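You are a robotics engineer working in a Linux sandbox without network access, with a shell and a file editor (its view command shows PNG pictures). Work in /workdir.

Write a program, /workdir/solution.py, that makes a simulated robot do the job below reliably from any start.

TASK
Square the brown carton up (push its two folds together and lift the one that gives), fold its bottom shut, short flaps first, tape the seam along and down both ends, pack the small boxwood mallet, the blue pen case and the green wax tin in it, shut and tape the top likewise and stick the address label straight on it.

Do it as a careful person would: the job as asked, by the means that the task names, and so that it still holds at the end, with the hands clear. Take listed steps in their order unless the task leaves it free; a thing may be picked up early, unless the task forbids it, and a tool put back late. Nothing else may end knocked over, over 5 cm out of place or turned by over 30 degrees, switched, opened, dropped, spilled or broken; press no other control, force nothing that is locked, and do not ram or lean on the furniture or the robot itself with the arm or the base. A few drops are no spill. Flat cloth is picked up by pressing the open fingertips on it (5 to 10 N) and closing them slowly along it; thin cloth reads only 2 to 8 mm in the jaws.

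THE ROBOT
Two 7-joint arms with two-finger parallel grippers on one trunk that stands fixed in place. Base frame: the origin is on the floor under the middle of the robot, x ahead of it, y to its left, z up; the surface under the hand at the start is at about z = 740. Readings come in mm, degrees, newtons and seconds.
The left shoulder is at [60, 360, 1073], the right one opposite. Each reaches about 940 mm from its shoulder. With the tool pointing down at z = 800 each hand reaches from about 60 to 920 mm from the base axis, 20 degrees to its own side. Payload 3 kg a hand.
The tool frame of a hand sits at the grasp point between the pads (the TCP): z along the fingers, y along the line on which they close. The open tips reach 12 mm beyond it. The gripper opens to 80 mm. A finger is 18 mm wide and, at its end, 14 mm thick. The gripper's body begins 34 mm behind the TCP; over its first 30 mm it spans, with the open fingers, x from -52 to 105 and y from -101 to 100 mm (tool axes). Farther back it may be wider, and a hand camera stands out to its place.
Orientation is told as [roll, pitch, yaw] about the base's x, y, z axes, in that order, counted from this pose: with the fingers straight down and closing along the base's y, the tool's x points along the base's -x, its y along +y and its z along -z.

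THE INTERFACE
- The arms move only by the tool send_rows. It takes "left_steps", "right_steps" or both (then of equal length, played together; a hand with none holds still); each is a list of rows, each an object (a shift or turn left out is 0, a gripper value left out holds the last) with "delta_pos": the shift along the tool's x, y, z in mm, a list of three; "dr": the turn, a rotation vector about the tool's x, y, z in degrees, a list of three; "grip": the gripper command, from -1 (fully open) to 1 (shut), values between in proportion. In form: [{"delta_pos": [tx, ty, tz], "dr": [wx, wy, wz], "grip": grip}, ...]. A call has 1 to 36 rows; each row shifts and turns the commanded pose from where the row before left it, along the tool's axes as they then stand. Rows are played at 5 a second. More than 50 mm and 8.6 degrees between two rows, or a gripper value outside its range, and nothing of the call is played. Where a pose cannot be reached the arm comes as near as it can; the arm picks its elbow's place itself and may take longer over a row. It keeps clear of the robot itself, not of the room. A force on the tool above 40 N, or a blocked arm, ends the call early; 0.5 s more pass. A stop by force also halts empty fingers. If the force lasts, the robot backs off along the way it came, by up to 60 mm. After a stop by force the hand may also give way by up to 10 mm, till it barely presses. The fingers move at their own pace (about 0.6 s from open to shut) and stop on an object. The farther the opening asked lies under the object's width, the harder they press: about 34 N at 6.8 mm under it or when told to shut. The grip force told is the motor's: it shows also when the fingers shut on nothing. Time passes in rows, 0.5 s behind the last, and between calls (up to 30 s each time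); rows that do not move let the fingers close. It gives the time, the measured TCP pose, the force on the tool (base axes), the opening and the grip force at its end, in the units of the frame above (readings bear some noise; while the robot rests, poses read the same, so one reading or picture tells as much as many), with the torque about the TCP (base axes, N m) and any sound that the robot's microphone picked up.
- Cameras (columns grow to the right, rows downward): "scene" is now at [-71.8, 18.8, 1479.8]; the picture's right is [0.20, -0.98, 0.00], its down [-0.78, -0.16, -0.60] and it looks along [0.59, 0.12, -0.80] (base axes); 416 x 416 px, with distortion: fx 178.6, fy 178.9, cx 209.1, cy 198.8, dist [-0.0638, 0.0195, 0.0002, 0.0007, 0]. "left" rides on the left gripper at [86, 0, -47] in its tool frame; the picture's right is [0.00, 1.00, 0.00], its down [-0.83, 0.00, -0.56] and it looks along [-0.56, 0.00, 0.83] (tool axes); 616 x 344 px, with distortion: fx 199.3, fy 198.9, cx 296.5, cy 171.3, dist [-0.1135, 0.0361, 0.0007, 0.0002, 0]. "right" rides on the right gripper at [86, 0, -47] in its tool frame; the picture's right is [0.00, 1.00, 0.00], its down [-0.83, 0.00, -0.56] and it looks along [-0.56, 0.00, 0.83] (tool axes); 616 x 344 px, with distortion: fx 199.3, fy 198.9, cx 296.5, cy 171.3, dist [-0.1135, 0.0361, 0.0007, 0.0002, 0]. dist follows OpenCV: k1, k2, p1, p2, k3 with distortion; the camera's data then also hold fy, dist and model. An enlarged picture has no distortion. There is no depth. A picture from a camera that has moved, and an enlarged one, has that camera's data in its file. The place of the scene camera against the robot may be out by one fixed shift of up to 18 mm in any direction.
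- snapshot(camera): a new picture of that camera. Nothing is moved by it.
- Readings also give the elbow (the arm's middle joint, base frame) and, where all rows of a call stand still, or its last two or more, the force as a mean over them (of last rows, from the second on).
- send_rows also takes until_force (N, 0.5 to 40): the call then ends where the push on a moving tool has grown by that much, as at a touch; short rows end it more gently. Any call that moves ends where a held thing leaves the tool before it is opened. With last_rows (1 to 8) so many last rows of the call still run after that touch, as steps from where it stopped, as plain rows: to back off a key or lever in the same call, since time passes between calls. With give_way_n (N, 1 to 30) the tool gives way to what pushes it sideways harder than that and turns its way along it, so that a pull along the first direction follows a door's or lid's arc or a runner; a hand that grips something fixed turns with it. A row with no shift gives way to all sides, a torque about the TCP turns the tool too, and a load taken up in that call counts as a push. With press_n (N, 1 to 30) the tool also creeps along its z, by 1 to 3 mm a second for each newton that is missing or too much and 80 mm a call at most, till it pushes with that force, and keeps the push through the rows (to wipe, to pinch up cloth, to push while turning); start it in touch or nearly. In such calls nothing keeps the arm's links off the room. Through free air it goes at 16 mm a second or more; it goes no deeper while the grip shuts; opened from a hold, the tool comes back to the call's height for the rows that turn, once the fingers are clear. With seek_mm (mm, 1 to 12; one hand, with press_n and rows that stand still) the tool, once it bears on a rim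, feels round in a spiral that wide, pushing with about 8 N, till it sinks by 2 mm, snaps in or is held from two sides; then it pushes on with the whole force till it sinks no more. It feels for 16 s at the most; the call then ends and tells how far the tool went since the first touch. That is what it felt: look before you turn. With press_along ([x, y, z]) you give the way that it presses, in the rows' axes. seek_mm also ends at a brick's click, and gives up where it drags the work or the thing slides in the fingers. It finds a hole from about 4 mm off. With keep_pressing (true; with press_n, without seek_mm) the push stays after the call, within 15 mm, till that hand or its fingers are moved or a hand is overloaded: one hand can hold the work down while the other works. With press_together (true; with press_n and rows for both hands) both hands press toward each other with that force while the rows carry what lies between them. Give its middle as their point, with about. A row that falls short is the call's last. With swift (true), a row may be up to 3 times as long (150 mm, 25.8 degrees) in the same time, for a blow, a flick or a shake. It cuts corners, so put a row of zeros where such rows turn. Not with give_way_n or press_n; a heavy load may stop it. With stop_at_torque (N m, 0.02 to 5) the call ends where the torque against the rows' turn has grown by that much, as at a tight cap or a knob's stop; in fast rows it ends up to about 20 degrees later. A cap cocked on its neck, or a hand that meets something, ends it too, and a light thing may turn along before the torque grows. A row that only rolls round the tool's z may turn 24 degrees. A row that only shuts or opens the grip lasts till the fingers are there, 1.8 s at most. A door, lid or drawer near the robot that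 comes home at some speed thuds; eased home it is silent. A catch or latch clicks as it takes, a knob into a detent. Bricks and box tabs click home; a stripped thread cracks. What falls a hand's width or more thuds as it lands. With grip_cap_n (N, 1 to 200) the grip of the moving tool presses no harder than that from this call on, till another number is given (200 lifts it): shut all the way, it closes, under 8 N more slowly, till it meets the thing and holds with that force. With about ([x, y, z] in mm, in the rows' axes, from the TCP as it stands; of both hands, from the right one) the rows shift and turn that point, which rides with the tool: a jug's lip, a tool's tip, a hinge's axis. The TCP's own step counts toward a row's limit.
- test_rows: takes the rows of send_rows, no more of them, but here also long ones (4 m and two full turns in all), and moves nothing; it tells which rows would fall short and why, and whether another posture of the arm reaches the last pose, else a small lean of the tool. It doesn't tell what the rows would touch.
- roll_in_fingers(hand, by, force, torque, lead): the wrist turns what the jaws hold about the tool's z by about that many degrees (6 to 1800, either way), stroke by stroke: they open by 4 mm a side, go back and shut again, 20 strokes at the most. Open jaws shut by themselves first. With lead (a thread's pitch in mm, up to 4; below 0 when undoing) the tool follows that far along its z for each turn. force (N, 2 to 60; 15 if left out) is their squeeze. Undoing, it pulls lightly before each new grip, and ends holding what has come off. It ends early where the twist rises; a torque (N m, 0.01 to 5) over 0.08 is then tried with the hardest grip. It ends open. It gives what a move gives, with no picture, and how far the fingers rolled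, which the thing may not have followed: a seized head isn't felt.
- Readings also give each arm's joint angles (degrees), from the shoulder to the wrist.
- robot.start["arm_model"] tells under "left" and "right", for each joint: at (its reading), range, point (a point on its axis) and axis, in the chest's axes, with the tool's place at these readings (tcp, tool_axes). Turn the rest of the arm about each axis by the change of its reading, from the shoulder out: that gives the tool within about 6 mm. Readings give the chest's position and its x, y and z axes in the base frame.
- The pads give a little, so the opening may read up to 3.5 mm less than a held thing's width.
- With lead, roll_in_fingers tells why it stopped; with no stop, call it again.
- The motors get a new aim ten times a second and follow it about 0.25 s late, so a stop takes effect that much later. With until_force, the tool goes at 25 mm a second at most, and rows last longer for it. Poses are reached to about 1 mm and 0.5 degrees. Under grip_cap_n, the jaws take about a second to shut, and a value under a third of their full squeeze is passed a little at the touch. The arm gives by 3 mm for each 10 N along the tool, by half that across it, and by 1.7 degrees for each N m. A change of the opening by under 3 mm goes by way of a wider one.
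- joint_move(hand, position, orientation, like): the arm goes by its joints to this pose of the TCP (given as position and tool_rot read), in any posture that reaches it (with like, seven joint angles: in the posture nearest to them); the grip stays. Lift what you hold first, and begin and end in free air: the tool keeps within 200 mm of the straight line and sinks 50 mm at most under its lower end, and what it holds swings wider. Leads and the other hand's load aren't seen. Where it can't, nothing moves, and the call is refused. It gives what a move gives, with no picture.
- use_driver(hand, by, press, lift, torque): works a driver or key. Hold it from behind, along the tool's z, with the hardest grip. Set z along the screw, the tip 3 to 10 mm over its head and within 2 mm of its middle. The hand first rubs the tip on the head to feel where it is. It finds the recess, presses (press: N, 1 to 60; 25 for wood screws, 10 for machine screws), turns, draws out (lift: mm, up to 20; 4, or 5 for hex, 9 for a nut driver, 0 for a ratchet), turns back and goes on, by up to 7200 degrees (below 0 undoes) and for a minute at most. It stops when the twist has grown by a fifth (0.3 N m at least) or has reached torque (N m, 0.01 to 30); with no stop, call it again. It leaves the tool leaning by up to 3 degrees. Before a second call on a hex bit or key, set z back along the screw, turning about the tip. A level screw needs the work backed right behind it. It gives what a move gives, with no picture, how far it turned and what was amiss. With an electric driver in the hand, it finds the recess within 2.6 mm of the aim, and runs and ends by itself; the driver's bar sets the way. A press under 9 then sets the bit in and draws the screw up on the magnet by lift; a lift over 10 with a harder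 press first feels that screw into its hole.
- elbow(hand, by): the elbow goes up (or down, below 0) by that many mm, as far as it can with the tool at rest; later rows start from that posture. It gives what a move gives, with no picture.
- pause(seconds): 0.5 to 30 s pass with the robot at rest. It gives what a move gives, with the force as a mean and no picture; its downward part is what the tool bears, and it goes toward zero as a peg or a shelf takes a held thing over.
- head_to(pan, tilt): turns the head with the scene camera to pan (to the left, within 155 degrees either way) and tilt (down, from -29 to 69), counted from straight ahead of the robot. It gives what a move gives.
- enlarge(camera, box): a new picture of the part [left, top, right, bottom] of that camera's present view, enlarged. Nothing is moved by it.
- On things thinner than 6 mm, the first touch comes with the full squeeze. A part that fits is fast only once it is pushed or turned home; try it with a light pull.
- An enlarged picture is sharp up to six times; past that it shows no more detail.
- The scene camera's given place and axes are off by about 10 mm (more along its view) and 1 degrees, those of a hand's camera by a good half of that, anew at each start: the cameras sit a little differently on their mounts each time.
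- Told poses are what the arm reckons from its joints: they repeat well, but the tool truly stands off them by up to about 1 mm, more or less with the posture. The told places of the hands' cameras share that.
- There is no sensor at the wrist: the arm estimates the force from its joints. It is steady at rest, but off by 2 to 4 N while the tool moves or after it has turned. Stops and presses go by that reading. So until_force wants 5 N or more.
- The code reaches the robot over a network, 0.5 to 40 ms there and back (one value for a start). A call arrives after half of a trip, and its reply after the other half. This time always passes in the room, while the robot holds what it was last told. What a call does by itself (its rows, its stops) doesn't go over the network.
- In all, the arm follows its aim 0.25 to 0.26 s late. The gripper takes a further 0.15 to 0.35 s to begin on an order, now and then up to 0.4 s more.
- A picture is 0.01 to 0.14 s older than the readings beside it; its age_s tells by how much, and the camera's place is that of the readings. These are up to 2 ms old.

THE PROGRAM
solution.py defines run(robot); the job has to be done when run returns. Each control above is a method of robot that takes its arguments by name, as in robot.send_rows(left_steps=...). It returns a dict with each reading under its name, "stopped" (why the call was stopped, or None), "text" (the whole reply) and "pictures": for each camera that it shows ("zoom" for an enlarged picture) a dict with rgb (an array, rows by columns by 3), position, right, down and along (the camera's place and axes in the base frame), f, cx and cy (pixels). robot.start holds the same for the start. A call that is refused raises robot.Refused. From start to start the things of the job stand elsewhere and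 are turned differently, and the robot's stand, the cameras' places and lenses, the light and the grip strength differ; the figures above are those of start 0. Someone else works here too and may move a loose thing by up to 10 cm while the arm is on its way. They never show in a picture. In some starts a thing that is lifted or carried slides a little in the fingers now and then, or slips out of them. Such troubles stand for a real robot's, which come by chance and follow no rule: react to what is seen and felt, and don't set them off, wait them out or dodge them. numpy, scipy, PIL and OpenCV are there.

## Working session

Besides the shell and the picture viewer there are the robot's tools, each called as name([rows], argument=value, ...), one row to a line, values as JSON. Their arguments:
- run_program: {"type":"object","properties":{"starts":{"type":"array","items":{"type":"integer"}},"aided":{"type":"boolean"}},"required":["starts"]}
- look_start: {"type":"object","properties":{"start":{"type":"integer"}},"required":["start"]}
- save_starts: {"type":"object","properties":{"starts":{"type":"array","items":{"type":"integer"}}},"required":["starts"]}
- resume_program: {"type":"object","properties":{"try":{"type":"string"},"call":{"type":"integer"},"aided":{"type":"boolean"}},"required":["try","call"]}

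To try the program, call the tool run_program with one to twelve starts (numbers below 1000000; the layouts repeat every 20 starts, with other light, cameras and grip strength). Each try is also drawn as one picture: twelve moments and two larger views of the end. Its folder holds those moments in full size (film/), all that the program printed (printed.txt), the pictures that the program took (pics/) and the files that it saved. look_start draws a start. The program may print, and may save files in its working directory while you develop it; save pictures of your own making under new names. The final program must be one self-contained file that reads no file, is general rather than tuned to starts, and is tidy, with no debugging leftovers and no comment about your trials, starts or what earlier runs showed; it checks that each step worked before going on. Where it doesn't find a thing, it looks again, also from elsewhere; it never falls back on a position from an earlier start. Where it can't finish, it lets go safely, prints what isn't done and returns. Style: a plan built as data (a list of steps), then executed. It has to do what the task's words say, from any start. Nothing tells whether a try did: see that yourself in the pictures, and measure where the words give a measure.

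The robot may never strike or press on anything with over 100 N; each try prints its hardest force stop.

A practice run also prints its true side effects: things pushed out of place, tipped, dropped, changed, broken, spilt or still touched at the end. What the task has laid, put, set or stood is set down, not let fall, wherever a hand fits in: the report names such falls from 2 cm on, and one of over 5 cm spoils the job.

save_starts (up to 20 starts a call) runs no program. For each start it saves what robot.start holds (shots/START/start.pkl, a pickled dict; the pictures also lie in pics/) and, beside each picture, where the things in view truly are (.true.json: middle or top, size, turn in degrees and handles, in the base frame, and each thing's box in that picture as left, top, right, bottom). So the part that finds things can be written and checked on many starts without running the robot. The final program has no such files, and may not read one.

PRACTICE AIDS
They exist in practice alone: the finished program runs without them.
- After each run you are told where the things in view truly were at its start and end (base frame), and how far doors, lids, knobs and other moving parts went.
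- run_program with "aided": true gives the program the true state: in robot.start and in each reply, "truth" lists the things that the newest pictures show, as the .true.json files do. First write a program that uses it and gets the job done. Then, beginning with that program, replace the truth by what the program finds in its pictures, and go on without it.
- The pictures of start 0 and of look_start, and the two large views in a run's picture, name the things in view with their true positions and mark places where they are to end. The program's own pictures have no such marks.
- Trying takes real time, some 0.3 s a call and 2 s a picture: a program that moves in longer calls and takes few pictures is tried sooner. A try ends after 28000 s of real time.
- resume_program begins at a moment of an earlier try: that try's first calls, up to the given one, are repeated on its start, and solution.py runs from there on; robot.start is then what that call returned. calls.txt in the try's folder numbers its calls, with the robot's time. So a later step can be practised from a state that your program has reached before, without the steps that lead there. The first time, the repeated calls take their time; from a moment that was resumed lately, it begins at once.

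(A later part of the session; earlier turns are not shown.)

```bash
cd /workdir; cat src/c1_skills.py
```

```text
# ---------------------------------------------------------------- the carton

HALF_LENGTH, HALF_WIDTH = 122.0, 87.0   # from the middle to the walls' middle planes
CARD, FLAP = 3.5, 85.0
RIM_UPSIDE_DOWN, RIM_UPRIGHT = 187.0, 104.0   # height of the upper long flaps' creases
SHORT_DROP = 4.0                              # the short flaps' creases lie this much lower


def on_flap(out, crease, angle, lean, reach, off=0.0, inside=False):
    """Both fingertips on a flap that is folded inward by angle, reach from its crease."""
    side = -1 if inside else 1
    along, normal = Z * cos(angle) - out * sin(angle), side * (Z * sin(angle) + out * cos(angle))
    R = tool_axes(out, lean)
    contacts = [(reach, R @ vec(-9 * side, 0, 12)), (reach - 18, R @ vec(9 * side, 0, 12)),
                (FLAP, R @ vec(-9 * side, 0, 12 - FLAP + reach))]
    distance, corner = min(contacts, key=lambda contact: normal @ contact[1])
    return Pose(crease + distance * along - corner + (CARD / 2 + off) * normal, R, 60)


def on_long_flap(hand, rim, angle, off=0.0, inside=False):
    out = SIDE[hand] * Y
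    lean, reach = (20, 65) if inside else (35, np.interp(angle, [-53, -15, 40], [68, 72, 60]))
    return on_flap(out, HALF_WIDTH * out + rim * Z, angle, lean, reach, off, inside)


def on_short_flap(end, rim, angle, off=0.0):
    """At the far end (1) the hand begins upright, as the arm is nearly stretched there."""
    lean = np.interp(angle, [0, 40], [0, 15]) if end > 0 else 22
    return on_flap(end * X, HALF_LENGTH * end * X + (rim - SHORT_DROP) * Z, angle, lean, 62, off)


def sweep(first, last, step=5.0):
    return np.linspace(first, last, int(np.ceil(abs(last - first) / step)) + 1)


def both(arms, place, way, **options):
    """Moves both hands; way(hand) gives a hand's poses in place."""
    arms.move(*([place(pose) for pose in way(hand)] for hand in HANDS), **options)


def hover(arms, height, **goals):
    """Takes hands over their goals without going below height, and sets their wrists and elbows right."""
    def raised(hand, pose):
        return arms.model[hand].within_reach(pose.plus(Z * max(0, TABLE + height - pose.p[2])))

    low = {hand: raised(hand, arms.aim[hand]) for hand in goals if arms.aim[hand].p[2] < TABLE + height - 5}
    if low:
        arms.move(**low)
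    goals = {hand: raised(hand, goal) for hand, goal in goals.items()}
    for hand, goal in goals.items():
        arms.turn_wrist(hand, goal)
    arms.move(**goals, step=48, turn=8.5)
    for hand in goals:
        arms.set_elbow(hand)


def spread_long_flaps(arms, box, rim):
    def way(hand):
        def at(angle, off=0.0):
            return on_long_flap(hand, rim, angle, off, inside=True)
        return ([at(0, 14)] + [at(a) for a in sweep(0, -98)] + [at(-98)] * 6
                + [at(a, 4) for a in sweep(-95, -45, 10)] + [at(-45, 4).plus(70 * Z)])

    hover(arms, rim + 125, **{hand: box(way(hand)[0]) for hand in HANDS})
    box.confirm()
    both(arms, box, way)


def fold_short_flaps(arms, box, rim):
    far = "left" if box.at(HALF_LENGTH * X)[1] > 0 else "right"

    def at(hand, angle, off=0.0):
        return on_short_flap(1 if hand == far else -1, rim, angle, off)

    hover(arms, rim + 115, **{hand: box(at(hand, 0, 18)) for hand in HANDS})
    box.confirm()
    both(arms, box, lambda hand: [at(hand, 0, 18)] + [at(hand, a) for a in sweep(0, 110)])
    arms.wait(15)
    both(arms, box, lambda hand: [at(hand, a, 4) for a in sweep(105, 55, 10)] + [at(hand, 20, 4).plus(45 * Z)])


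def fold_long_flaps(arms, box, rim):
    def halfway(hand):
        beside = on_long_flap(hand, rim, -53, 15)
        return [box(pose) for pose in [beside.plus(33 * SIDE[hand] * Y), beside]
                + [on_long_flap(hand, rim, a) for a in sweep(-53, 45)]]

    on_shorts = box(Pose(vec(0, 30, rim - 6), tool_axes(Y), 80))
    hover(arms, rim + 110, left=on_shorts, right=halfway("right")[0])
    box.confirm()
    arms.move(on_shorts.plus(50 * Z), halfway("right")[0])
    arms.move(on_shorts, halfway("right")[1], step=8)
    arms.go("right", halfway("right")[2:])
    arms.go("left", box(Pose(vec(0, 45, rim + 90), tool_axes(Y), 60)), step=15)
    hover(arms, rim + 110, left=halfway("left")[0])
    arms.go("left", halfway("left"))
    both(arms, box, lambda hand: [on_long_flap(hand, rim, a) for a in sweep(50, 92)])
    arms.wait(10)
    both(arms, box, lambda hand: [on_long_flap(hand, rim, a, 4) for a in sweep(85, 40)]
         + [on_long_flap(hand, rim, 40, 4).plus(60 * Z)])


# ---------------------------------------------------------------- the tape gun

# The gun's frame as it lies: x toward its head, y toward the side of its roll.
# A push on the roller pries the jaws open, so they hold right at the roll, which then comes to bear on a finger.
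GUN_GRIP = Pose(vec(-27, -17, 34), tool_axes(-X))
ROLLER, ROLLER_RADIUS, GUN_HANDLE = vec(141.5, -50.5, 29), 12.0, 22.0
TAPE_LEG = 47.0   # how far the tape runs down each end


def holding_gun(x, z, pitch):
    """The hand that has the roller at (x, z) over the seam, the gun's head pitched down by pitch."""
    head = rot(Y, pitch) @ X
    axes = np.column_stack([head, np.cross(-Y, head), -Y])
    return Pose(vec(x, 0, z) + axes @ (GUN_GRIP.p - ROLLER), axes @ GUN_GRIP.R)


def take_gun(arms, gun):
    behind = gun(GUN_GRIP.plus(-15 * X))
    hover(arms, 300, right=behind.with_gap(52))
    arms.go("right", behind.plus(55 * Z))
    gun.confirm()
    arms.go("right", [behind, behind.with_gap(26)], step=15, dwell=4)
    arms.go("right", gun(GUN_GRIP.plus(X)), step=4)
    arms.go("right", gun(GUN_GRIP.plus(6 * X)).with_gap(0), step=0.7)
    arms.grasp("right", GUN_HANDLE)
    arms.shift("right", 20 * Z, step=5)


def handle_in_view(eye):
    """Two widths of the held gun's handle and the row where it ends, in pixels; they change if it slides."""
    hue = eye.look().hue[:, 200:400]
    widths = np.clip((hue[..., 1] - hue[..., 0]) / 0.2 - 1.2, 0, 1).sum(axis=1)
    return vec(np.median(widths[10:50]), np.median(widths[160:200]), np.sum(np.clip(widths[200:] / 30, 0, 1)))


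def set_gun_down(arms, place):
    grip = place(GUN_GRIP)
    arms.go("right", grip.plus(25 * Z))
    arms.try_move(right=grip, step=4, until_force=12)
    arms.grip("right", 30)
    behind = place(GUN_GRIP.plus(-12 * X))
    arms.go("right", [behind, behind.plus(30 * Z), behind.plus(200 * Z)])


def press_flaps(arms, box, rim):
    """The left hand holds both long flaps shut, one fingertip on each."""
    R = tool_axes(-X, 25)

    def at(angle):
        tip = vec(-75, 0, rim + 57 * cos(angle) + CARD / 2 * sin(angle))
        return box(Pose(tip - R @ vec(9, 0, 12), R, min(80, 2 * (HALF_WIDTH - 57 * sin(angle)))))

    hover(arms, rim + 110, left=at(55))
    box.confirm()
    arms.go("left", [at(55).plus(25 * Z)] + [at(a) for a in sweep(55, 96, 4)], dwell=3)


def feel_for_top(arms, at, z):
    """Lowers the roller, at(z), step by step till the wrist gives; returns the z at which it first touches."""
    arms.go("right", at(z), step=5, dwell=3)
    free, axes = arms.force("right")[2], arms.pose("right").R
    while z > -9:
        z -= 1.2
        arms.go("right", at(z), dwell=2)
        push = max(arms.force("right")[2] - free, abs(turn_between(axes, arms.pose("right").R)[2]) / 0.075)
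        log('  top %.1f' % z, '%.1f' % (arms.force("right")[2] - free), '%.2f' % turn_between(axes, arms.pose("right").R)[2])  # DEV
        if push > 4.5:
            return z + 0.25 * push
    raise Failed("the roller does not meet the carton")


def catch_tape(arms, at):
    """Pushes and twists the roller, at(depth, twist), into the wall till the tape is heard to catch; returns both."""
    arms.heard.clear()
    for push in (*product((3, 6, 9), [0]), *product([9], range(2, 22, 3))):
        arms.go("right", at(*push), step=3, turn=1.5, dwell=2)
        if "rip" in arms.heard:
            return push
    arms.go("right", at(-14, 0), step=5, turn=3)
    raise Failed("the tape does not catch on the carton")


def run_tape(arms, box, rim, check_grip):
    wall, top, leg = HALF_LENGTH + CARD / 2 + ROLLER_RADIUS, rim + CARD / 2 + ROLLER_RADIUS, rim - TAPE_LEG
    longer = 0.0

    def gun(x, z, pitch, twist=0.0):
        pose = holding_gun(x - longer * cos(pitch), z + longer * sin(pitch), pitch)
        return box(pose._replace(R=rot(Y, twist) @ pose.R))

    arms.go("right", [gun(wall + 14, rim + 35, 80).plus(-130 * Y), gun(wall + 14, leg, 80)])
    check_grip()
    depth, twist = catch_tape(arms, lambda depth, twist: gun(wall - depth, leg, 80, twist))
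    arms.go("right", [gun(wall - depth - 2, z, 80, twist) for z in (leg, rim - 5)], step=5, dwell=1)
    arms.go("right", [gun(wall - 9, rim + 4, 78), gun(wall - 13, rim + 12, 75), gun(120, top + 4 + 0.4 * twist, 70)], step=4, turn=1.5)
    longer = feel_for_top(arms, lambda z: gun(118, top + z, 70), 5 + 0.4 * twist) / sin(70)
    arms.go("right", [gun(x, top - 1.6, 70) for x in (118, 66)], step=6, dwell=1)

    R = tool_axes(Y, 35)
    hold = box(Pose(vec(20, 62, rim + CARD / 2) - R @ vec(9, 0, 12), R, 80))
    arms.shift("left", vec(-10, 0, 30), step=10)
    arms.shift("left", vec(-20, 20, 50))
    arms.swing("left", hold.plus(vec(-70, 60, 70)))
    arms.go("left", [hold.plus(vec(-70, 60, 60)), hold.plus(vec(0, 15, 15))])
    arms.go("left", [hold.plus(5 * Z), hold.plus(-7 * Z)], step=5, dwell=1)

    arms.go("right", [gun(x, top - np.interp(x, [-60, 66], [3.2, 1.6]), np.interp(x, [-100, 66], [41, 70]))
                      for x in sweep(60, -120, 9)], dwell=1)
    arms.go("right", [gun(-wall + 3, top - 3, 41), gun(-wall - 10, top - 5, 41), gun(-wall - 10, rim - 3, 41)], step=4, dwell=1)
    arms.go("right", gun(-wall + 7, rim - 5, 41), step=3, dwell=1)
    arms.go("right", gun(-wall + 7, leg, 41), step=5, dwell=2)
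    arms.heard.clear()
    for push, pitch in product((7, 11), range(46, 70, 5)):
        blade = max(0, 27 * sin(pitch) - 11 * cos(pitch) - ROLLER_RADIUS)
        arms.go("right", gun(-wall + push - blade, leg, pitch), turn=1.5, dwell=2)
        if "snap" in arms.heard:
            break
    arms.go("right", gun(-wall - 18 - blade, leg, max(pitch, 56)), step=4)


def tape_seam(arms, box, rim, gun, home, eye):
    """Takes the gun, tapes the seam and lays the gun down at home. With an eye, it minds how the gun sits."""
    def check_grip():
        log('  handle', I(handle_in_view(eye) - handle) if eye else '')  # DEV
        if eye and np.any(np.abs(handle_in_view(eye) - handle) > (8, 6, 12)):
            raise Failed("the gun has slid in the fingers")

    press_flaps(arms, box, rim)
    take_gun(arms, gun)
    handle = eye and handle_in_view(eye)
    try:
        arms.shift("right", (rim + 70) * Z)
        run_tape(arms, box, rim, check_grip)
    finally:
        if "right" in arms.holding:
            arms.move(arms.aim["left"].plus(60 * Z), arms.aim["right"].plus(125 * Z))
            arms.go("right", [box(holding_gun(-40, rim + 85, 80)).plus(-150 * Y), home(GUN_GRIP).plus((rim + 90) * Z)])
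            set_gun_down(arms, home)


def squeezing(hand, height, lean, camera_up, off=-5.0):
    """The edges of both fingertips on a long wall."""
    out = SIDE[hand] * Y
    R = tool_axes(-out, -lean) if camera_up else tool_axes(out, lean)
    edge = R @ vec(9 if camera_up else -9, 0, 12)
    return Pose((HALF_WIDTH + CARD / 2 + off) * out + height * Z - edge, R, 80)


def move_box(arms, box, rim, spread, way):
    """Carries the carton through the Places of way: by its long flaps if they are spread, else by its walls."""
    def taking(hand):
        if not spread:
            return [squeezing(hand, rim - 15, 25, False, off) for off in (25, 4, -5)]
        R = rot(X, -50 * SIDE[hand]) @ tool_axes(-X)
        return [Pose(vec(0, SIDE[hand] * HALF_WIDTH, rim) - reach * R[:, 2], R, gap) for reach, gap in ((125, 50), (72, 50), (72, 0))]

    hover(arms, rim + 110, **{hand: box(taking(hand)[0]) for hand in HANDS})
    box.confirm()
    both(arms, box, lambda hand: taking(hand)[:1])
    both(arms, box, taking, step=6, dwell=4)
    arms.move(*([place(taking(hand)[-1].plus(7 * Z)) for place in way] for hand in HANDS), step=8, turn=2)
    both(arms, way[-1], lambda hand: taking(hand)[-1:], step=3, dwell=2)
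    both(arms, way[-1], lambda hand: taking(hand)[1:2], step=6, dwell=3)
    both(arms, way[-1], lambda hand: taking(hand)[:1], step=12)


def turn_over(arms, box, goal):
    """Squeezes the long walls between the fingertips of both hands and rolls the carton over."""
    def rolled(hand, angle):
        level = squeezing(hand, 230, 90, True)
        return level._replace(R=rot(Y, -angle) @ level.R)

    hover(arms, 260, **{hand: box(squeezing(hand, 110, 50, True, 40)) for hand in HANDS})
    box.confirm()
    both(arms, box, lambda hand: [squeezing(hand, 110, 50, True, 15)])
    both(arms, box, lambda hand: [squeezing(hand, 110, 50, True)], step=3, dwell=2)
    try:
        both(arms, box, lambda hand: [squeezing(hand, 130, 50, True)], step=6)
        both(arms, box, lambda hand: [squeezing(hand, 130 + 2.5 * (a - 50), a, True) for a in sweep(50, 90, 4)])
        both(arms, goal, lambda hand: [rolled(hand, 0)], step=10, turn=2)
        both(arms, goal, lambda hand: [rolled(hand, a) for a in sweep(0, 180, 6)])
        both(arms, goal, lambda hand: [squeezing(hand, np.interp(a, [30, 90], [128, 230]), a, False) for a in sweep(90, 30, 4)])
        both(arms, goal, lambda hand: [squeezing(hand, 106, 30, False)], step=3, dwell=2)
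    except Failed:
        down = max(0, arms.aim["left"].p[2] - TABLE - 115)
        arms.try_move(*(arms.aim[hand].plus(-down * Z) for hand in HANDS), step=5, until_force=8)
        raise
    both(arms, goal, lambda hand: [squeezing(hand, 107, 30, False, 25)], step=8)
    both(arms, goal, lambda hand: [squeezing(hand, 230, 30, False, 30)])
```

```bash
cd /workdir; cat src/g_job.py; cat dev/gunlib.py; cat dev/dbg.py
```

```text
# ---------------------------------------------------------------- the job

def carton_look(rim, long_angle, short_angle):
    """The standing carton with its upper flaps folded inward by those angles."""
    def flap(out, half, across, height, angle):
        return np.array([half * out + height * Z + way * np.cross(Z, out) + reach * (Z * cos(angle) - out * sin(angle))
                         for way in (-across, across) for reach in (0, FLAP)])

    parts = [cuboid((-124, 124), (-89, 89), (0, rim + 1.5))]
    for side in (1, -1):
        parts += [flap(side * Y, 88, 120, rim, long_angle), flap(side * X, 123, 85, rim - SHORT_DROP, short_angle)]
    return Look("taped card", 180, (0, 0, rim), [part + 2.5 * X for part in parts])   # the near edges are rounded off


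def tube_look(angle):
    return Look("taped card", 180, tube_corners(angle).mean(axis=0), [tube_corners(angle)])


# How far the long and the short flaps on top stand folded inward.
OPEN, SPREAD, SHORTS_IN, FOLDED, TAPED = STATES = (0, 0), (-50, 0), (-50, 66), (45, 87), (90, 90)


def share_of(fit):
    return fit[1]


class Table:
    """What is known of the things on the table, and how they are looked for."""

    def __init__(self, arms):
        self.arms, self.wary = arms, True
        park(arms)
        self.eye = Eye(arms)
        self.eyes = {"scene": self.eye, **{hand: HandEye(arms, hand) for hand in HANDS}}
        calibrate(arms, self.eye)
        park(arms)
        self.view = self.eye.overview()
        self.things = {**survey(self.view, LOOKS, {}), "table": table_corner(self.view)}
        self.box = self.state = None

    def sighting(self, place, look, camera="scene"):
        return Sighting(place, look, self.wary and self.eyes[camera])

    def locate(self, name, camera="scene"):
        place, share = self.eye.follow(LOOKS[name], self.things[name]) if name in self.things else (None, 0)
        if share < 0.6:
            place = self.search(name)
        seen(self.arms, name, place, share, self.things.get(name, place))  # DEV
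        self.things[name] = place
        return self.sighting(place, LOOKS[name], camera)

    def search(self, name):
        for view in self.views():
            for place in survey(view, [name], without(self.things, name)).values():
                closer, share = self.eye.follow(LOOKS[name], place)
                return closer if share > 0.6 and np.linalg.norm(closer.p - place.p) < 30 else place
        raise Failed(f"the {name} is nowhere to be seen")

    def views(self):
        park(self.arms)
        yield self.eye.overview()
        for x, y in ((480, 300), (680, 250)):
            hover(self.arms, 350, **{hand: Pose(vec(x, SIDE[hand] * y, TABLE + 350), tool_axes(-X, 10), 80) for hand in HANDS})
            views = [self.eyes[hand].look() for hand in HANDS]
            park(self.arms)
            yield from views

    def moved_things(self):
        """Looks over the table and returns the names of the things that show elsewhere than before."""
        view, moved = self.eye.overview(), []
        for name, old in without(self.things, "table", "leaflet", "flat carton").items():
            place, share = view.fit(LOOKS[name], old)
            if share < 0.6:
                place = survey(view, [name], without(self.things, name)).get(name, old)
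            if np.linalg.norm(place.p - old.p) > 12:
                place, share = self.eye.follow(LOOKS[name], place)
                log('  review', name, place, diff(place, old), '%.2f' % share)  # DEV
                if share > 0.7 and np.linalg.norm(place.p - old.p) > 12:
                    self.things[name] = place
                    moved.append(name)
        return moved

    def fit_carton(self, looks, guess):
        """Fits each of the looks, a dict, near guess; looks farther round if none fits there."""
        def near(place):
            self.view = self.eye.look(place.at(np.vstack([part for look in looks.values() for part in look.parts])), 50)
            return {key: self.view.find(look, place) for key, look in looks.items()}

        fits = near(guess)
        place, share = max(fits.values(), key=share_of)
        if share < 0.6 or apart(place, guess) > 35:
            view = self.eye.look(guess.at(STANDING + 150 * Z), 220)
            fits = near(max((view.find(look, guess.moved(yaw=yaw)) for look in looks.values() for yaw in range(-40, 41, 20)),
                            key=share_of)[0])
        return fits

    def find_tube(self, guess):
        """The lying carton, the angle of its short walls and the share of its outline that is seen."""
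        fits = self.fit_carton({angle: tube_look(angle) for angle in (15, 40, 65, 90)}, guess)
        (x, y, yaw, angle), share = max((self.view.fit_outline("taped card", lambda v: [Place(*v[:3]).at(tube_corners(v[3]))],
                                                               (place.x, place.y, place.yaw, angle))
                                         for angle, (place, _) in fits.items()), key=share_of)
        log('  tube', Place(x, y, yaw), round(angle), round(share, 2))  # DEV
        return self.sighting(Place(x, y, yaw), tube_look(angle)), angle, share

    def find_box(self, rim, *states):
        """Finds the standing carton; its upper flaps have to be in one of the states."""
        fits = self.fit_carton({state: carton_look(rim, *state) for state in STATES}, self.box)
        self.state = max(states, key=lambda state: share_of(fits[state]))
        box, share = fits[self.state]
        log('  states', *['%.2f' % f[1] for f in fits.values()], self.state, '%.2f' % (share - max(f[1] for f in fits.values())))  # DEV
        seen(self.arms, 'box', box, share, self.box)  # DEV
        if share < max(0.45, self.wary * max(map(share_of, fits.values())) - 0.12):
            raise Failed("the carton does not look as it should")
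        self.box = self.sighting(box, carton_look(rim, *self.state))
        return self.box

    def shows_tape(self, rim):
        """Whether the last view of the carton shows tape all along the seam and down the near end."""
        strips = [lattice((x, x + 50), (-6, 6), (rim + 2,) * 2, 4) for x in (-115, -55, 5, 65)]
        strips.append(lattice((-124, -124), (-6, 6), (rim - 30, rim - 8), 4))
        tints = [[np.median(sample(self.view.hue[..., 0] - self.view.hue[..., 1], self.view.pixels(self.box.at(strip + y * Y))))
                  for y in (0, -55, 55)] for strip in strips]
        log('  tape', np.round([[seam, seam - np.mean(beside)] for seam, *beside in tints], 2).T.tolist())  # DEV
        return all(seam - np.mean(beside) > 0.2 for seam, *beside in tints)

    def shows_inside(self, name):
        """Whether the left hand's camera sees the item in the open carton."""
        areas = []
        for x in (-40, 40):
            hover(self.arms, 260, left=self.box(Pose(vec(x, -20, 260), tool_axes(Y, -20), 80)))
            view = self.eyes["left"].look()
            points = self.box.at(lattice((-110, 110), (-75, 75), (40, 40), 4))
            areas.append(220 * 150 * sample(view.mask(LOOKS[name].colour), view.pixels(points)).mean())
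        park(self.arms, ["left"])
        log('  inside', name, I(areas))  # DEV
        return max(areas) > 400


class Job:
    """The steps of the work. Each begins by looking, so that it can be tried again after trouble."""

    def __init__(self, robot):
        self.arms = Arms(robot)
        self.table = self.spots = self.gun_home = self.last_hold = None

    def look_around(self):
        self.table = Table(self.arms)
        for name in LOOKS:
            self.table.locate(name)
        self.gun_home = self.table.things["gun"]

    def make_room(self):
        self.spots = choose_spots(self.arms, self.table.things)
        log('  spots', *self.spots[:3])  # DEV
        self.make_ready(ITEMS)

    def make_ready(self, names):
        """Shifts the named items till each is out of the carton's way and can be taken."""
        for _ in range(2 * len(names)):
            places = {name: self.table.locate(name, "left") for name in names}
            shift = first_shift(self.arms, names, self.table.things, self.spots)
            if not shift:
                break
            name, skill, self.last_hold, goal = shift
            log('  shift', name, skill.__name__, places[name], goal)  # DEV
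            skill(self.arms, name, places[name], self.last_hold, goal)
            self.table.things[name] = goal
            park(self.arms, ["left"])

    def keep_room(self):
        """Clears away what has come into the carton's way."""
        for name in self.table.moved_things():
            in_the_way = clearance(self.spots.needed, {name: self.table.things[name]}) < 8
            if name in ITEMS and in_the_way:
                self.make_ready([name])
            elif name == "gun" and (in_the_way or apart(self.table.things[name], self.gun_home) > 110):
                self.return_gun()

    def return_gun(self):
        gun = self.table.locate("gun", "right")
        take_gun(self.arms, gun)
        self.arms.go("right", [place(GUN_GRIP).plus(40 * Z) for place in (gun, self.gun_home)], step=20)
        set_gun_down(self.arms, self.gun_home)
        self.table.things["gun"] = self.gun_home
        park(self.arms)

    def slide_carton(self):
        """Brings the flat carton to where there is room to open it."""
        for _ in range(3):
            flat = self.table.locate("flat carton")
            if apart(flat, self.spots.flat) < 10:
                return flat
            slide_flat(self.arms, flat, best_way(FLAT, flat, self.spots.flat, without(self.table.things, "flat carton")))
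            self.table.things["flat carton"] = self.spots.flat
            park(self.arms)
        return self.table.locate("flat carton")

    def square_up(self):
        lying = self.spots.lying
        tube, angle, *_ = (self.slide_carton(), FLAT_ANGLE) if "flat carton" in self.table.things else self.table.find_tube(lying)
        if angle < SQUARE_ENOUGH:
            angle = open_flat(self.arms, tube, angle, lying)
            self.table.things.pop("flat carton", None)
            overbend(self.arms, lying, angle)
            park(self.arms)
            if self.table.find_tube(lying)[1] < SQUARE_ENOUGH:
                raise Failed("the carton does not stay square")

    def stand_carton_up(self):
        table, work = self.table, self.spots.work
        lying, angle, share = table.find_tube(self.spots.lying)
        if table.box is None or share > share_of(table.fit_carton({OPEN: carton_look(RIM_UPSIDE_DOWN, *OPEN)}, work)[OPEN]):
            table.box = work
            stand_up(self.arms, lying, angle, best_way(STANDING, stood_up(lying), work, table.things))
            park(self.arms)
        table.find_box(RIM_UPSIDE_DOWN, OPEN)
        self.spots = self.spots._replace(needed=self.spots.packing)

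    def box_at_work(self, rim, *states):
        """Finds the standing carton, and brings it back if it has been moved."""
        table, work = self.table, self.spots.work
        if apart(table.find_box(rim, *states), work) > 25 and table.wary:
            move_box(self.arms, table.box, rim, table.state in (SPREAD, SHORTS_IN), best_way(STANDING, table.box, work, table.things))
            table.box = work
            park(self.arms)
            table.find_box(rim, *states)
        return table.box

    def spread(self, rim):
        spread_long_flaps(self.arms, self.table.find_box(rim, OPEN, SPREAD), rim)
        park(self.arms)
        self.table.find_box(rim, SPREAD)

    def fold_shorts(self, rim):
        fold_short_flaps(self.arms, self.box_at_work(rim, SPREAD, SHORTS_IN), rim)
        park(self.arms)
        self.table.find_box(rim, SHORTS_IN)

    def fold_longs(self, rim):
        box = self.box_at_work(rim, SHORTS_IN, FOLDED)
        if self.table.state != FOLDED:
            fold_long_flaps(self.arms, box, rim)
            park(self.arms)
            self.table.find_box(rim, FOLDED)

    def tape(self, rim):
        table, box = self.table, self.box_at_work(rim, FOLDED, TAPED)
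        if not table.shows_tape(rim):
            tape_seam(self.arms, box, rim, table.locate("gun", "right"), self.gun_home, table.wary and table.eyes["right"])
            table.things["gun"] = self.gun_home
            park(self.arms)
            table.find_box(rim, TAPED)
            if not table.shows_tape(rim):
                raise Failed("the tape does not run along the whole seam and down the end")

    def turn_upright(self):
        box = self.box_at_work(RIM_UPSIDE_DOWN, TAPED)
        if self.table.shows_tape(RIM_UPSIDE_DOWN):
            turn_over(self.arms, box, self.spots.work)
            self.table.box = self.spots.work
            park(self.arms)
        self.table.find_box(RIM_UPRIGHT, OPEN)
        if self.table.shows_tape(RIM_UPSIDE_DOWN):
            raise Failed("the carton is still upside down")

    def bring_to_box(self, state, action):
        """Does action(box) with what the left hand holds; after trouble, draws back and looks again."""
        aside = self.arms.aim["left"].p
        try:
            action(self.table.box)
        except Failed as trouble:
            if "left" not in self.arms.holding:
                raise
            print(f"Looking again, as {trouble}")
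            now = self.arms.aim["left"]
            self.arms.go("left", [Pose(vec(x, y, TABLE + 260), now.R) for x, y, _ in (now.p, aside)], step=25)
            action(self.table.find_box(RIM_UPRIGHT, state))
        park(self.arms, ["left"])

    def pack(self, name):
        def hold_with(room):
            return best_hold(self.arms, name, {**table.things, "open carton": box}, room)

        table, box = self.table, self.box_at_work(RIM_UPRIGHT, SPREAD)
        if name not in table.things and table.shows_inside(name):
            print(f"The {name} slipped out of the fingers into the carton.")
            return
        place = table.locate(name, "left")
        if not hold_with(2):
            self.make_ready([name])
            place = table.locate(name, "left")
        self.last_hold = hold_with(-5)
        if not self.last_hold:
            raise Failed(f"there is no room to take the {name}")
        take(self.arms, name, place, self.last_hold, place)
        del table.things[name]
        self.arms.go("left", way_in(self.arms, self.last_hold.with_gap(0))[::-1], step=25)
        self.bring_to_box(SPREAD, lambda box: lay_in(self.arms, name, box))
        table.shows_inside(name)  # DEV

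    def label(self):
        box = self.box_at_work(RIM_UPRIGHT, TAPED)
        if not self.label_place():
            self.last_hold = None
            grasp = take_label(self.arms, self.table.locate("feeder", "left"), box)
            self.bring_to_box(TAPED, lambda box: lay_label(self.arms, box, grasp))
        press_label(self.arms, self.table.box)
        park(self.arms)
        self.table.find_box(RIM_UPRIGHT, TAPED)
        place = self.label_place()
        if not place or abs(wrap(place.yaw - self.table.box.yaw, 180)) > 6:
            raise Failed("the label does not lie straight on the carton")

    def label_place(self):
        """Where the last view of the carton shows the label on it, or None."""
        wanted = self.table.box.moved(LABEL_END - LABEL_LENGTH / 2, LABEL_SIDE)
        place, share = self.table.view.fit(STUCK_LABEL, wanted)
        log('  label', diff(place, wanted), '%.2f' % share)  # DEV
        return place if share > 0.55 else None

    def let_go(self):
        """After trouble: puts back what the left hand holds, opens both hands and takes them away."""
        arms = self.arms
        with suppress(Failed, arms.robot.Refused):
            if "left" in arms.holding and self.last_hold:
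                put_back(arms, self.last_hold)
        with suppress(Failed, arms.robot.Refused):
            arms.try_move(*(arms.aim[hand].with_gap(min(80, arms.gap(hand) + 20)) for hand in HANDS), dwell=3)
            arms.try_move(*(pose.plus(25 * Z - 25 * pose.R[:, 2]) for pose in arms.aim.values()), step=8)
            park(arms)


PLAN = [
    ("find the things", Job.look_around),
    ("make room", Job.make_room),
    ("square the carton up", Job.square_up),
    ("stand the carton on its top", Job.stand_carton_up),
    ("spread the long bottom flaps", Job.spread, RIM_UPSIDE_DOWN),
    ("fold the short bottom flaps", Job.fold_shorts, RIM_UPSIDE_DOWN),
    ("fold the long bottom flaps", Job.fold_longs, RIM_UPSIDE_DOWN),
    ("tape the bottom", Job.tape, RIM_UPSIDE_DOWN),
    ("turn the carton upright", Job.turn_upright),
    ("spread the long top flaps", Job.spread, RIM_UPRIGHT),
    *((f"pack the {name}", Job.pack, name) for name in ITEMS),
    ("fold the short top flaps", Job.fold_shorts, RIM_UPRIGHT),
    ("fold the long top flaps", Job.fold_longs, RIM_UPRIGHT),
    ("tape the top", Job.tape, RIM_UPRIGHT),
    ("stick the label on", Job.label),
]


def attempt(job, title, step, arguments):
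    """Tries a step up to four times; the last time, doubts from the pictures do not stop it."""
    for tries_left in (3, 2, 1, 0):
        try:
            if job.spots:
                job.table.wary = tries_left > 0
            if job.spots and job.table.wary:
                job.keep_room()
            step(job, *arguments)
            return True
        except (Failed, job.arms.robot.Refused) as trouble:
            failed(job, title, trouble)  # DEV
            print(f"Trouble in '{title}': {trouble}")
            job.let_go()
    return False


def run(robot):
    job = Job(robot)
    for number, (title, step, *arguments) in enumerate(PLAN):
        log('==', title)  # DEV
        if not attempt(job, title, step, arguments):
            print("Not done: " + "; ".join(title for title, *_ in PLAN[number:]))
            return
def gunstate(arms,box,rim):
    now=arms.pose('right'); axes=now.R@GUN_GRIP.R.T
    q=(now.p+axes@(ROLLER-GUN_GRIP.p)-box.p)@box.R
    g=T(arms).get('blue tape gun'); c=T(arms).get('brown carton')
    loc=lambda p:((vec(*p)-now.p)@axes+GUN_GRIP.p).round(0).astype(int)
    return f"x{q[0]-135.75:.1f} z{q[2]-rim:.1f} T{arms.now['right_wrist_torque'][1]:.2f} F{arms.force('right')[::2]} gap{arms.gap('right')} c{loc(g['centre'])} h{loc(g['handles'][0])} {arms.now["text"].split("heard:")[1].splitlines()[0] if "heard:" in arms.now["text"] else ""}"
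def tape_test(robot,cap=None,rim=RIM_UPSIDE_DOWN,dx=0):
    arms=Arms(robot); box=true_box(arms); g=true_things(arms)['gun']; eye=HandEye(arms,'right')
    if cap: arms.go('right',arms.aim['right'].with_gap(80),grip_cap_n=cap)
    send=Arms._send
    def s(self,rows,o):
        r=send(self,rows,o)
        if 'right' in rows[0] and 'right' in self.holding:
            try: print(gunstate(self,box,rim))
            except Exception: pass
        return r
    Arms._send=s
    try: tape_seam(arms,Sighting(box.moved(dx),None,None),rim,Sighting(g,None,None),g,eye)
    finally:
        p=cam_pose(box.at((124,0,rim-30)),(-1,0.8,-1.3),230,(0,0,-1)).with_gap(80)
        p=box(Pose(vec(175,-60,rim+10),tool_axes(unit((1,-.3,0)),0),80))
        park(arms,['left']); hover(arms,rim+90,right=p); arms.go('right',p,dwell=2); arms.picture('right'); park(arms); szoom(arms,box.at((0,0,rim-40)))


# ======== DEV ONLY
import builtins, json
def log(*a):
    with open('log.txt','a') as f: builtins.print(*a,file=f)
_call=Arms.call
def T(arms): return {t['name'].replace('brown carton ',''):t for t in arms.now.get('truth',[])}
def I(v): return str(np.round(v).astype(int).tolist()).replace(' ','')
def call(self,name,**k):
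    import inspect
    r=_call(self,name,**k); self.n=getattr(self,'n',0)+1
    with open('replies.jsonl','a') as f: f.write(json.dumps({'call':name,**{k:v for k,v in r.items() if k not in('pictures','text')},'tail':r['text'].split('head pan, tilt')[-1]},default=str)+'\n')
    if name in('snapshot','enlarge'): return r
    fn=[f.function for f in inspect.stack(0)[1:] if f.function not in('_send','try_move','move','go','shift','grip','both','wait','call')][0]
    l=self.now; t=T(self); s=f"{self.n} {fn[:12]} t{l['clock']:.0f}"
    for h in HANDS:
        if h+'_steps' in k or k.get('hand')==h: s+=f" {h[0]}{I(l[h+'_position'])} F{I(l[h+'_wrist_force'])} g{l[h+'_finger_gap']:.0f}"
        elif np.linalg.norm(l[h+'_wrist_force'])>6: s+=f" {h[0]}F{I(l[h+'_wrist_force'])}"
        q=np.array(l[h+'_joint angles']); m=self.model[h]
        if (h+'_steps' in k and np.minimum(q-m.range[:,0],m.range[:,1]-q).min()<4) or k.get('hand')==h: s+=' q'+I(q)
    old=getattr(self,'seen',{}); new={}
    if 'brown carton' in t: c=t['brown carton']; new['C']=f"{I(c['centre'])}y{c['yaw']:.0f}t{c['tilt']:.0f}"
    for n in sorted(t):
        if 'now' in t[n] and n not in('back wall','right wall'): new[''.join(w[0] for w in n.split()[:2])]=f":{t[n]['now']:.0f}"
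    for h in HANDS:
        held=getattr(self,'held',{}); self.held=held
        if l[h+'_finger_force']>5:
            c=[(np.linalg.norm(t[n]['centre']-self.pose(h).p),n) for n,_ in NAMES.values() if n in t and 'label' not in n]
            if c and min(c)[0]<75:
                n=min(c)[1]; v=(t[n]['centre']-self.pose(h).p)@self.pose(h).R
                if h not in held or np.linalg.norm(v-held[h])>2.5: s+=f" {'IN' if h not in held else 'SLID'}{I(v)}"; held[h]=v
        else: held.pop(h,None)
    s+=''.join(f' {a}{b}' for a,b in new.items() if old.get(a)!=b); self.seen={**old,**new}
    tail=[x for x in r['text'].split('head pan, tilt')[-1].split('\n')[1:] if not x.startswith('stops so far')]
    log(s,' / '.join(tail)[:200])
    return r
Arms.call=call
_init=Arms.__init__
def init(self,robot):
    if 'arm_model' not in robot.start: robot.start['arm_model']=ARM_MODEL
    _init(self,robot)
Arms.__init__=init
def truth(arms,cam='scene'): arms.call('snapshot',camera=cam); return T(arms)
def true_box(arms):
    t=truth(arms); c=t['brown carton']; yaw=wrap(c['yaw'],180)
    if 'inside' in t: return Place(*t['inside']['top'][:2],yaw)
    p=Place(*c['centre'][:2],c['yaw']).moved(y=-86.6 if c['centre'][2]<830 else 86.6); return Place(p.x,p.y,yaw)
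def _proj(c,P):
    P=np.atleast_2d(P)-c['position']; x=P@c['right']/(P@c['along']); y=P@c['down']/(P@c['along'])
    if 'dist' in c:
        k1,k2,p1,p2,k3=c['dist']; r2=x*x+y*y; g=1+k1*r2+k2*r2*r2
        x,y=x*g,y*g
    return np.c_[c['cx']+c['f']*x,c['cy']+c.get('fy',c['f'])*y]
def szoom(arms,P,half=45):
    if not hasattr(arms,'sc'): arms.sc=arms.call('snapshot',camera='scene')['pictures']['scene']
    x,y=_proj(arms.sc,vec(*P))[0]
    return arms.call('enlarge',camera='scene',box=[int(x-half),int(y-half),int(x+half),int(y+half)])
def true_things(arms,cam='scene'):
    t=truth(arms,cam); out={}
    for k,n,d in(('pen case','blue pen case',0),('tin','green wax tin',0),('mallet','small boxwood mallet',90),('feeder','address label',90),('gun','blue tape gun',0)):
        if n in t: out[k]=Place(*t[n]['centre'][:2],t[n]['yaw']+d)
    return out
def show(arms,cam='scene'):
    t=truth(arms,cam)
    log('   ',*[f"{n.split()[-1]}{I(v['centre'])}y{v['yaw']:.0f}t{v['tilt']:.0f}" for n,v in t.items() if 'tilt' in v])
def cam_pose(target,along,dist,down):
    a=unit(along); r=unit(np.cross(down,a)); d=np.cross(a,r)
    R=Rotation.from_matrix(np.c_[r,d,a]@np.c_[vec(0,1,0),vec(-.829,0,-.559),vec(-.559,0,.829)].T).as_matrix()
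    return Pose(vec(*target)-a*dist-R@vec(86,0,-47),R)
def hzoom(arms,h,k=2,at=(300,172)):
    w,hh=308/k,172/k
    return arms.call('enlarge',camera=h,box=[int(at[0]-w),int(at[1]-hh),int(at[0]+w),int(at[1]+hh)])
import pickle
_look=Eye.look
def look(self,*a,**k):
    import inspect
    v=_look(self,*a,**k)
    with open('views.pkl','ab') as f: pickle.dump(dict(tag=getattr(self,'tag',None),fn=[x.function for x in inspect.stack(0)[1:5]],picture=v.picture,error=self.error,truth=T(self.arms),hands={h:tuple(self.arms.pose(h))[:2]+(self.arms.gap(h),) for h in HANDS},n=self.arms.n),f)
    return v
Eye.look=look
NAMES={'pen case':('blue pen case',0),'tin':('green wax tin',0),'mallet':('small boxwood mallet',90),'feeder':('address label',90),'gun':('blue tape gun',0)}
def places(t):
    o={k:Place(*t[n]['centre'][:2],t[n]['yaw']+d) for k,(n,d) in NAMES.items() if n in t}
    if 'inside' in t: o['flat carton']=Place(*t['inside']['top'][:2],t['inside']['yaw']+90).moved(45,-85)
    if 'leaflet' in t: o['leaflet']=Place(*t['leaflet']['centre'][:2],t['leaflet']['yaw']+90).moved(-96.5)
    return o
Place.__repr__=lambda p:f"({p.x:.0f},{p.y:.0f},{p.yaw:.0f})"
def diff(p,q): return f"[{p.x-q.x:.1f},{p.y-q.y:.1f},{wrap(p.yaw-q.yaw,180):.1f}]"
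def seen(arms,name,place,share,old):
    t=T(arms); P=places(t)
    if name=='box':
        P={}
        if 'brown carton' in t:
            c=t['brown carton']; P['box']=Place(*c['centre'][:2],c['yaw']).moved(y=-86.6 if c['centre'][2]<830 else 86.6)
    log('  seen',name,place,'%.2f'%share,'moved',diff(place,old),'err',diff(place,P[name]) if name in P else '?')

def peek(arms,cam,tag,view=None):
    pic=view.picture if view else arms.picture(cam)
    with open('hand.pkl','ab') as f: pickle.dump(dict(tag=tag,cam=cam,picture=pic,truth=T(arms),hands={h:tuple(arms.pose(h))[:2]+(arms.gap(h),) for h in HANDS},n=arms.n,eye=EYES.get(cam)),f)
    if tag.startswith('laid'): log('   ',*[f"{n.split()[-1]}{I(v['centre'])}y{v['yaw']:.0f}t{v['tilt']:.0f}" for n,v in T(arms).items() if n in('brown carton','blue pen case','green wax tin','small boxwood mallet')])
EYES={}
_hi=HandEye.__init__; _hl=HandEye.look
def hi(self,arms,hand): _hi(self,arms,hand); EYES[hand]=(self.shift,self.table_colour)
def hl(self,*a): v=_hl(self); peek(self.arms,self.hand,'look',v); return v
HandEye.__init__=hi; HandEye.look=hl
class Halt(Exception): pass
FAILS=[]; MAX_FAILS=5
def failed(job,title,e):
    import traceback; log('FAIL',title,repr(e)[:200],[f'{f.name}:{f.lineno}' for f in traceback.extract_tb(e.__traceback__)[1:] if f.name not in('move','go','both')])
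    dump(job,'FAIL '+title); FAILS.append(e)
    if len(FAILS)>=MAX_FAILS: raise Halt
_attempt=attempt
def attempt(job,*a): dump(job,*a); return _attempt(job,*a)
def dump(job,*a):
    state={k:v for k,v in vars(job).items() if k not in('arms','table','last_hold')}
    def plain(v):
        if isinstance(v,Place): return ('P',v.x,v.y,v.yaw)
        if isinstance(v,Spots): return ('S',*map(plain,v))
        if isinstance(v,dict): return {k:plain(x) for k,x in v.items()}
        return v
    if job.table:
        with open('state.pkl','ab') as f: pickle.dump(dict(n=job.arms.n,title=a[0],state=plain(state),table=plain({k:v for k,v in vars(job.table).items() if k not in('arms','eye','eyes','view')}),error=job.table.eye.error,colour=job.table.eye.table_colour,eyes=EYES),f)
_run=run
def run(robot):
    try: _run(robot)
    except Halt: pass
    except Exception as e:
        import traceback; log('FAIL crash',repr(e)[:200],[f'{f.name}:{f.lineno}' for f in traceback.extract_tb(e.__traceback__)[1:]])
```

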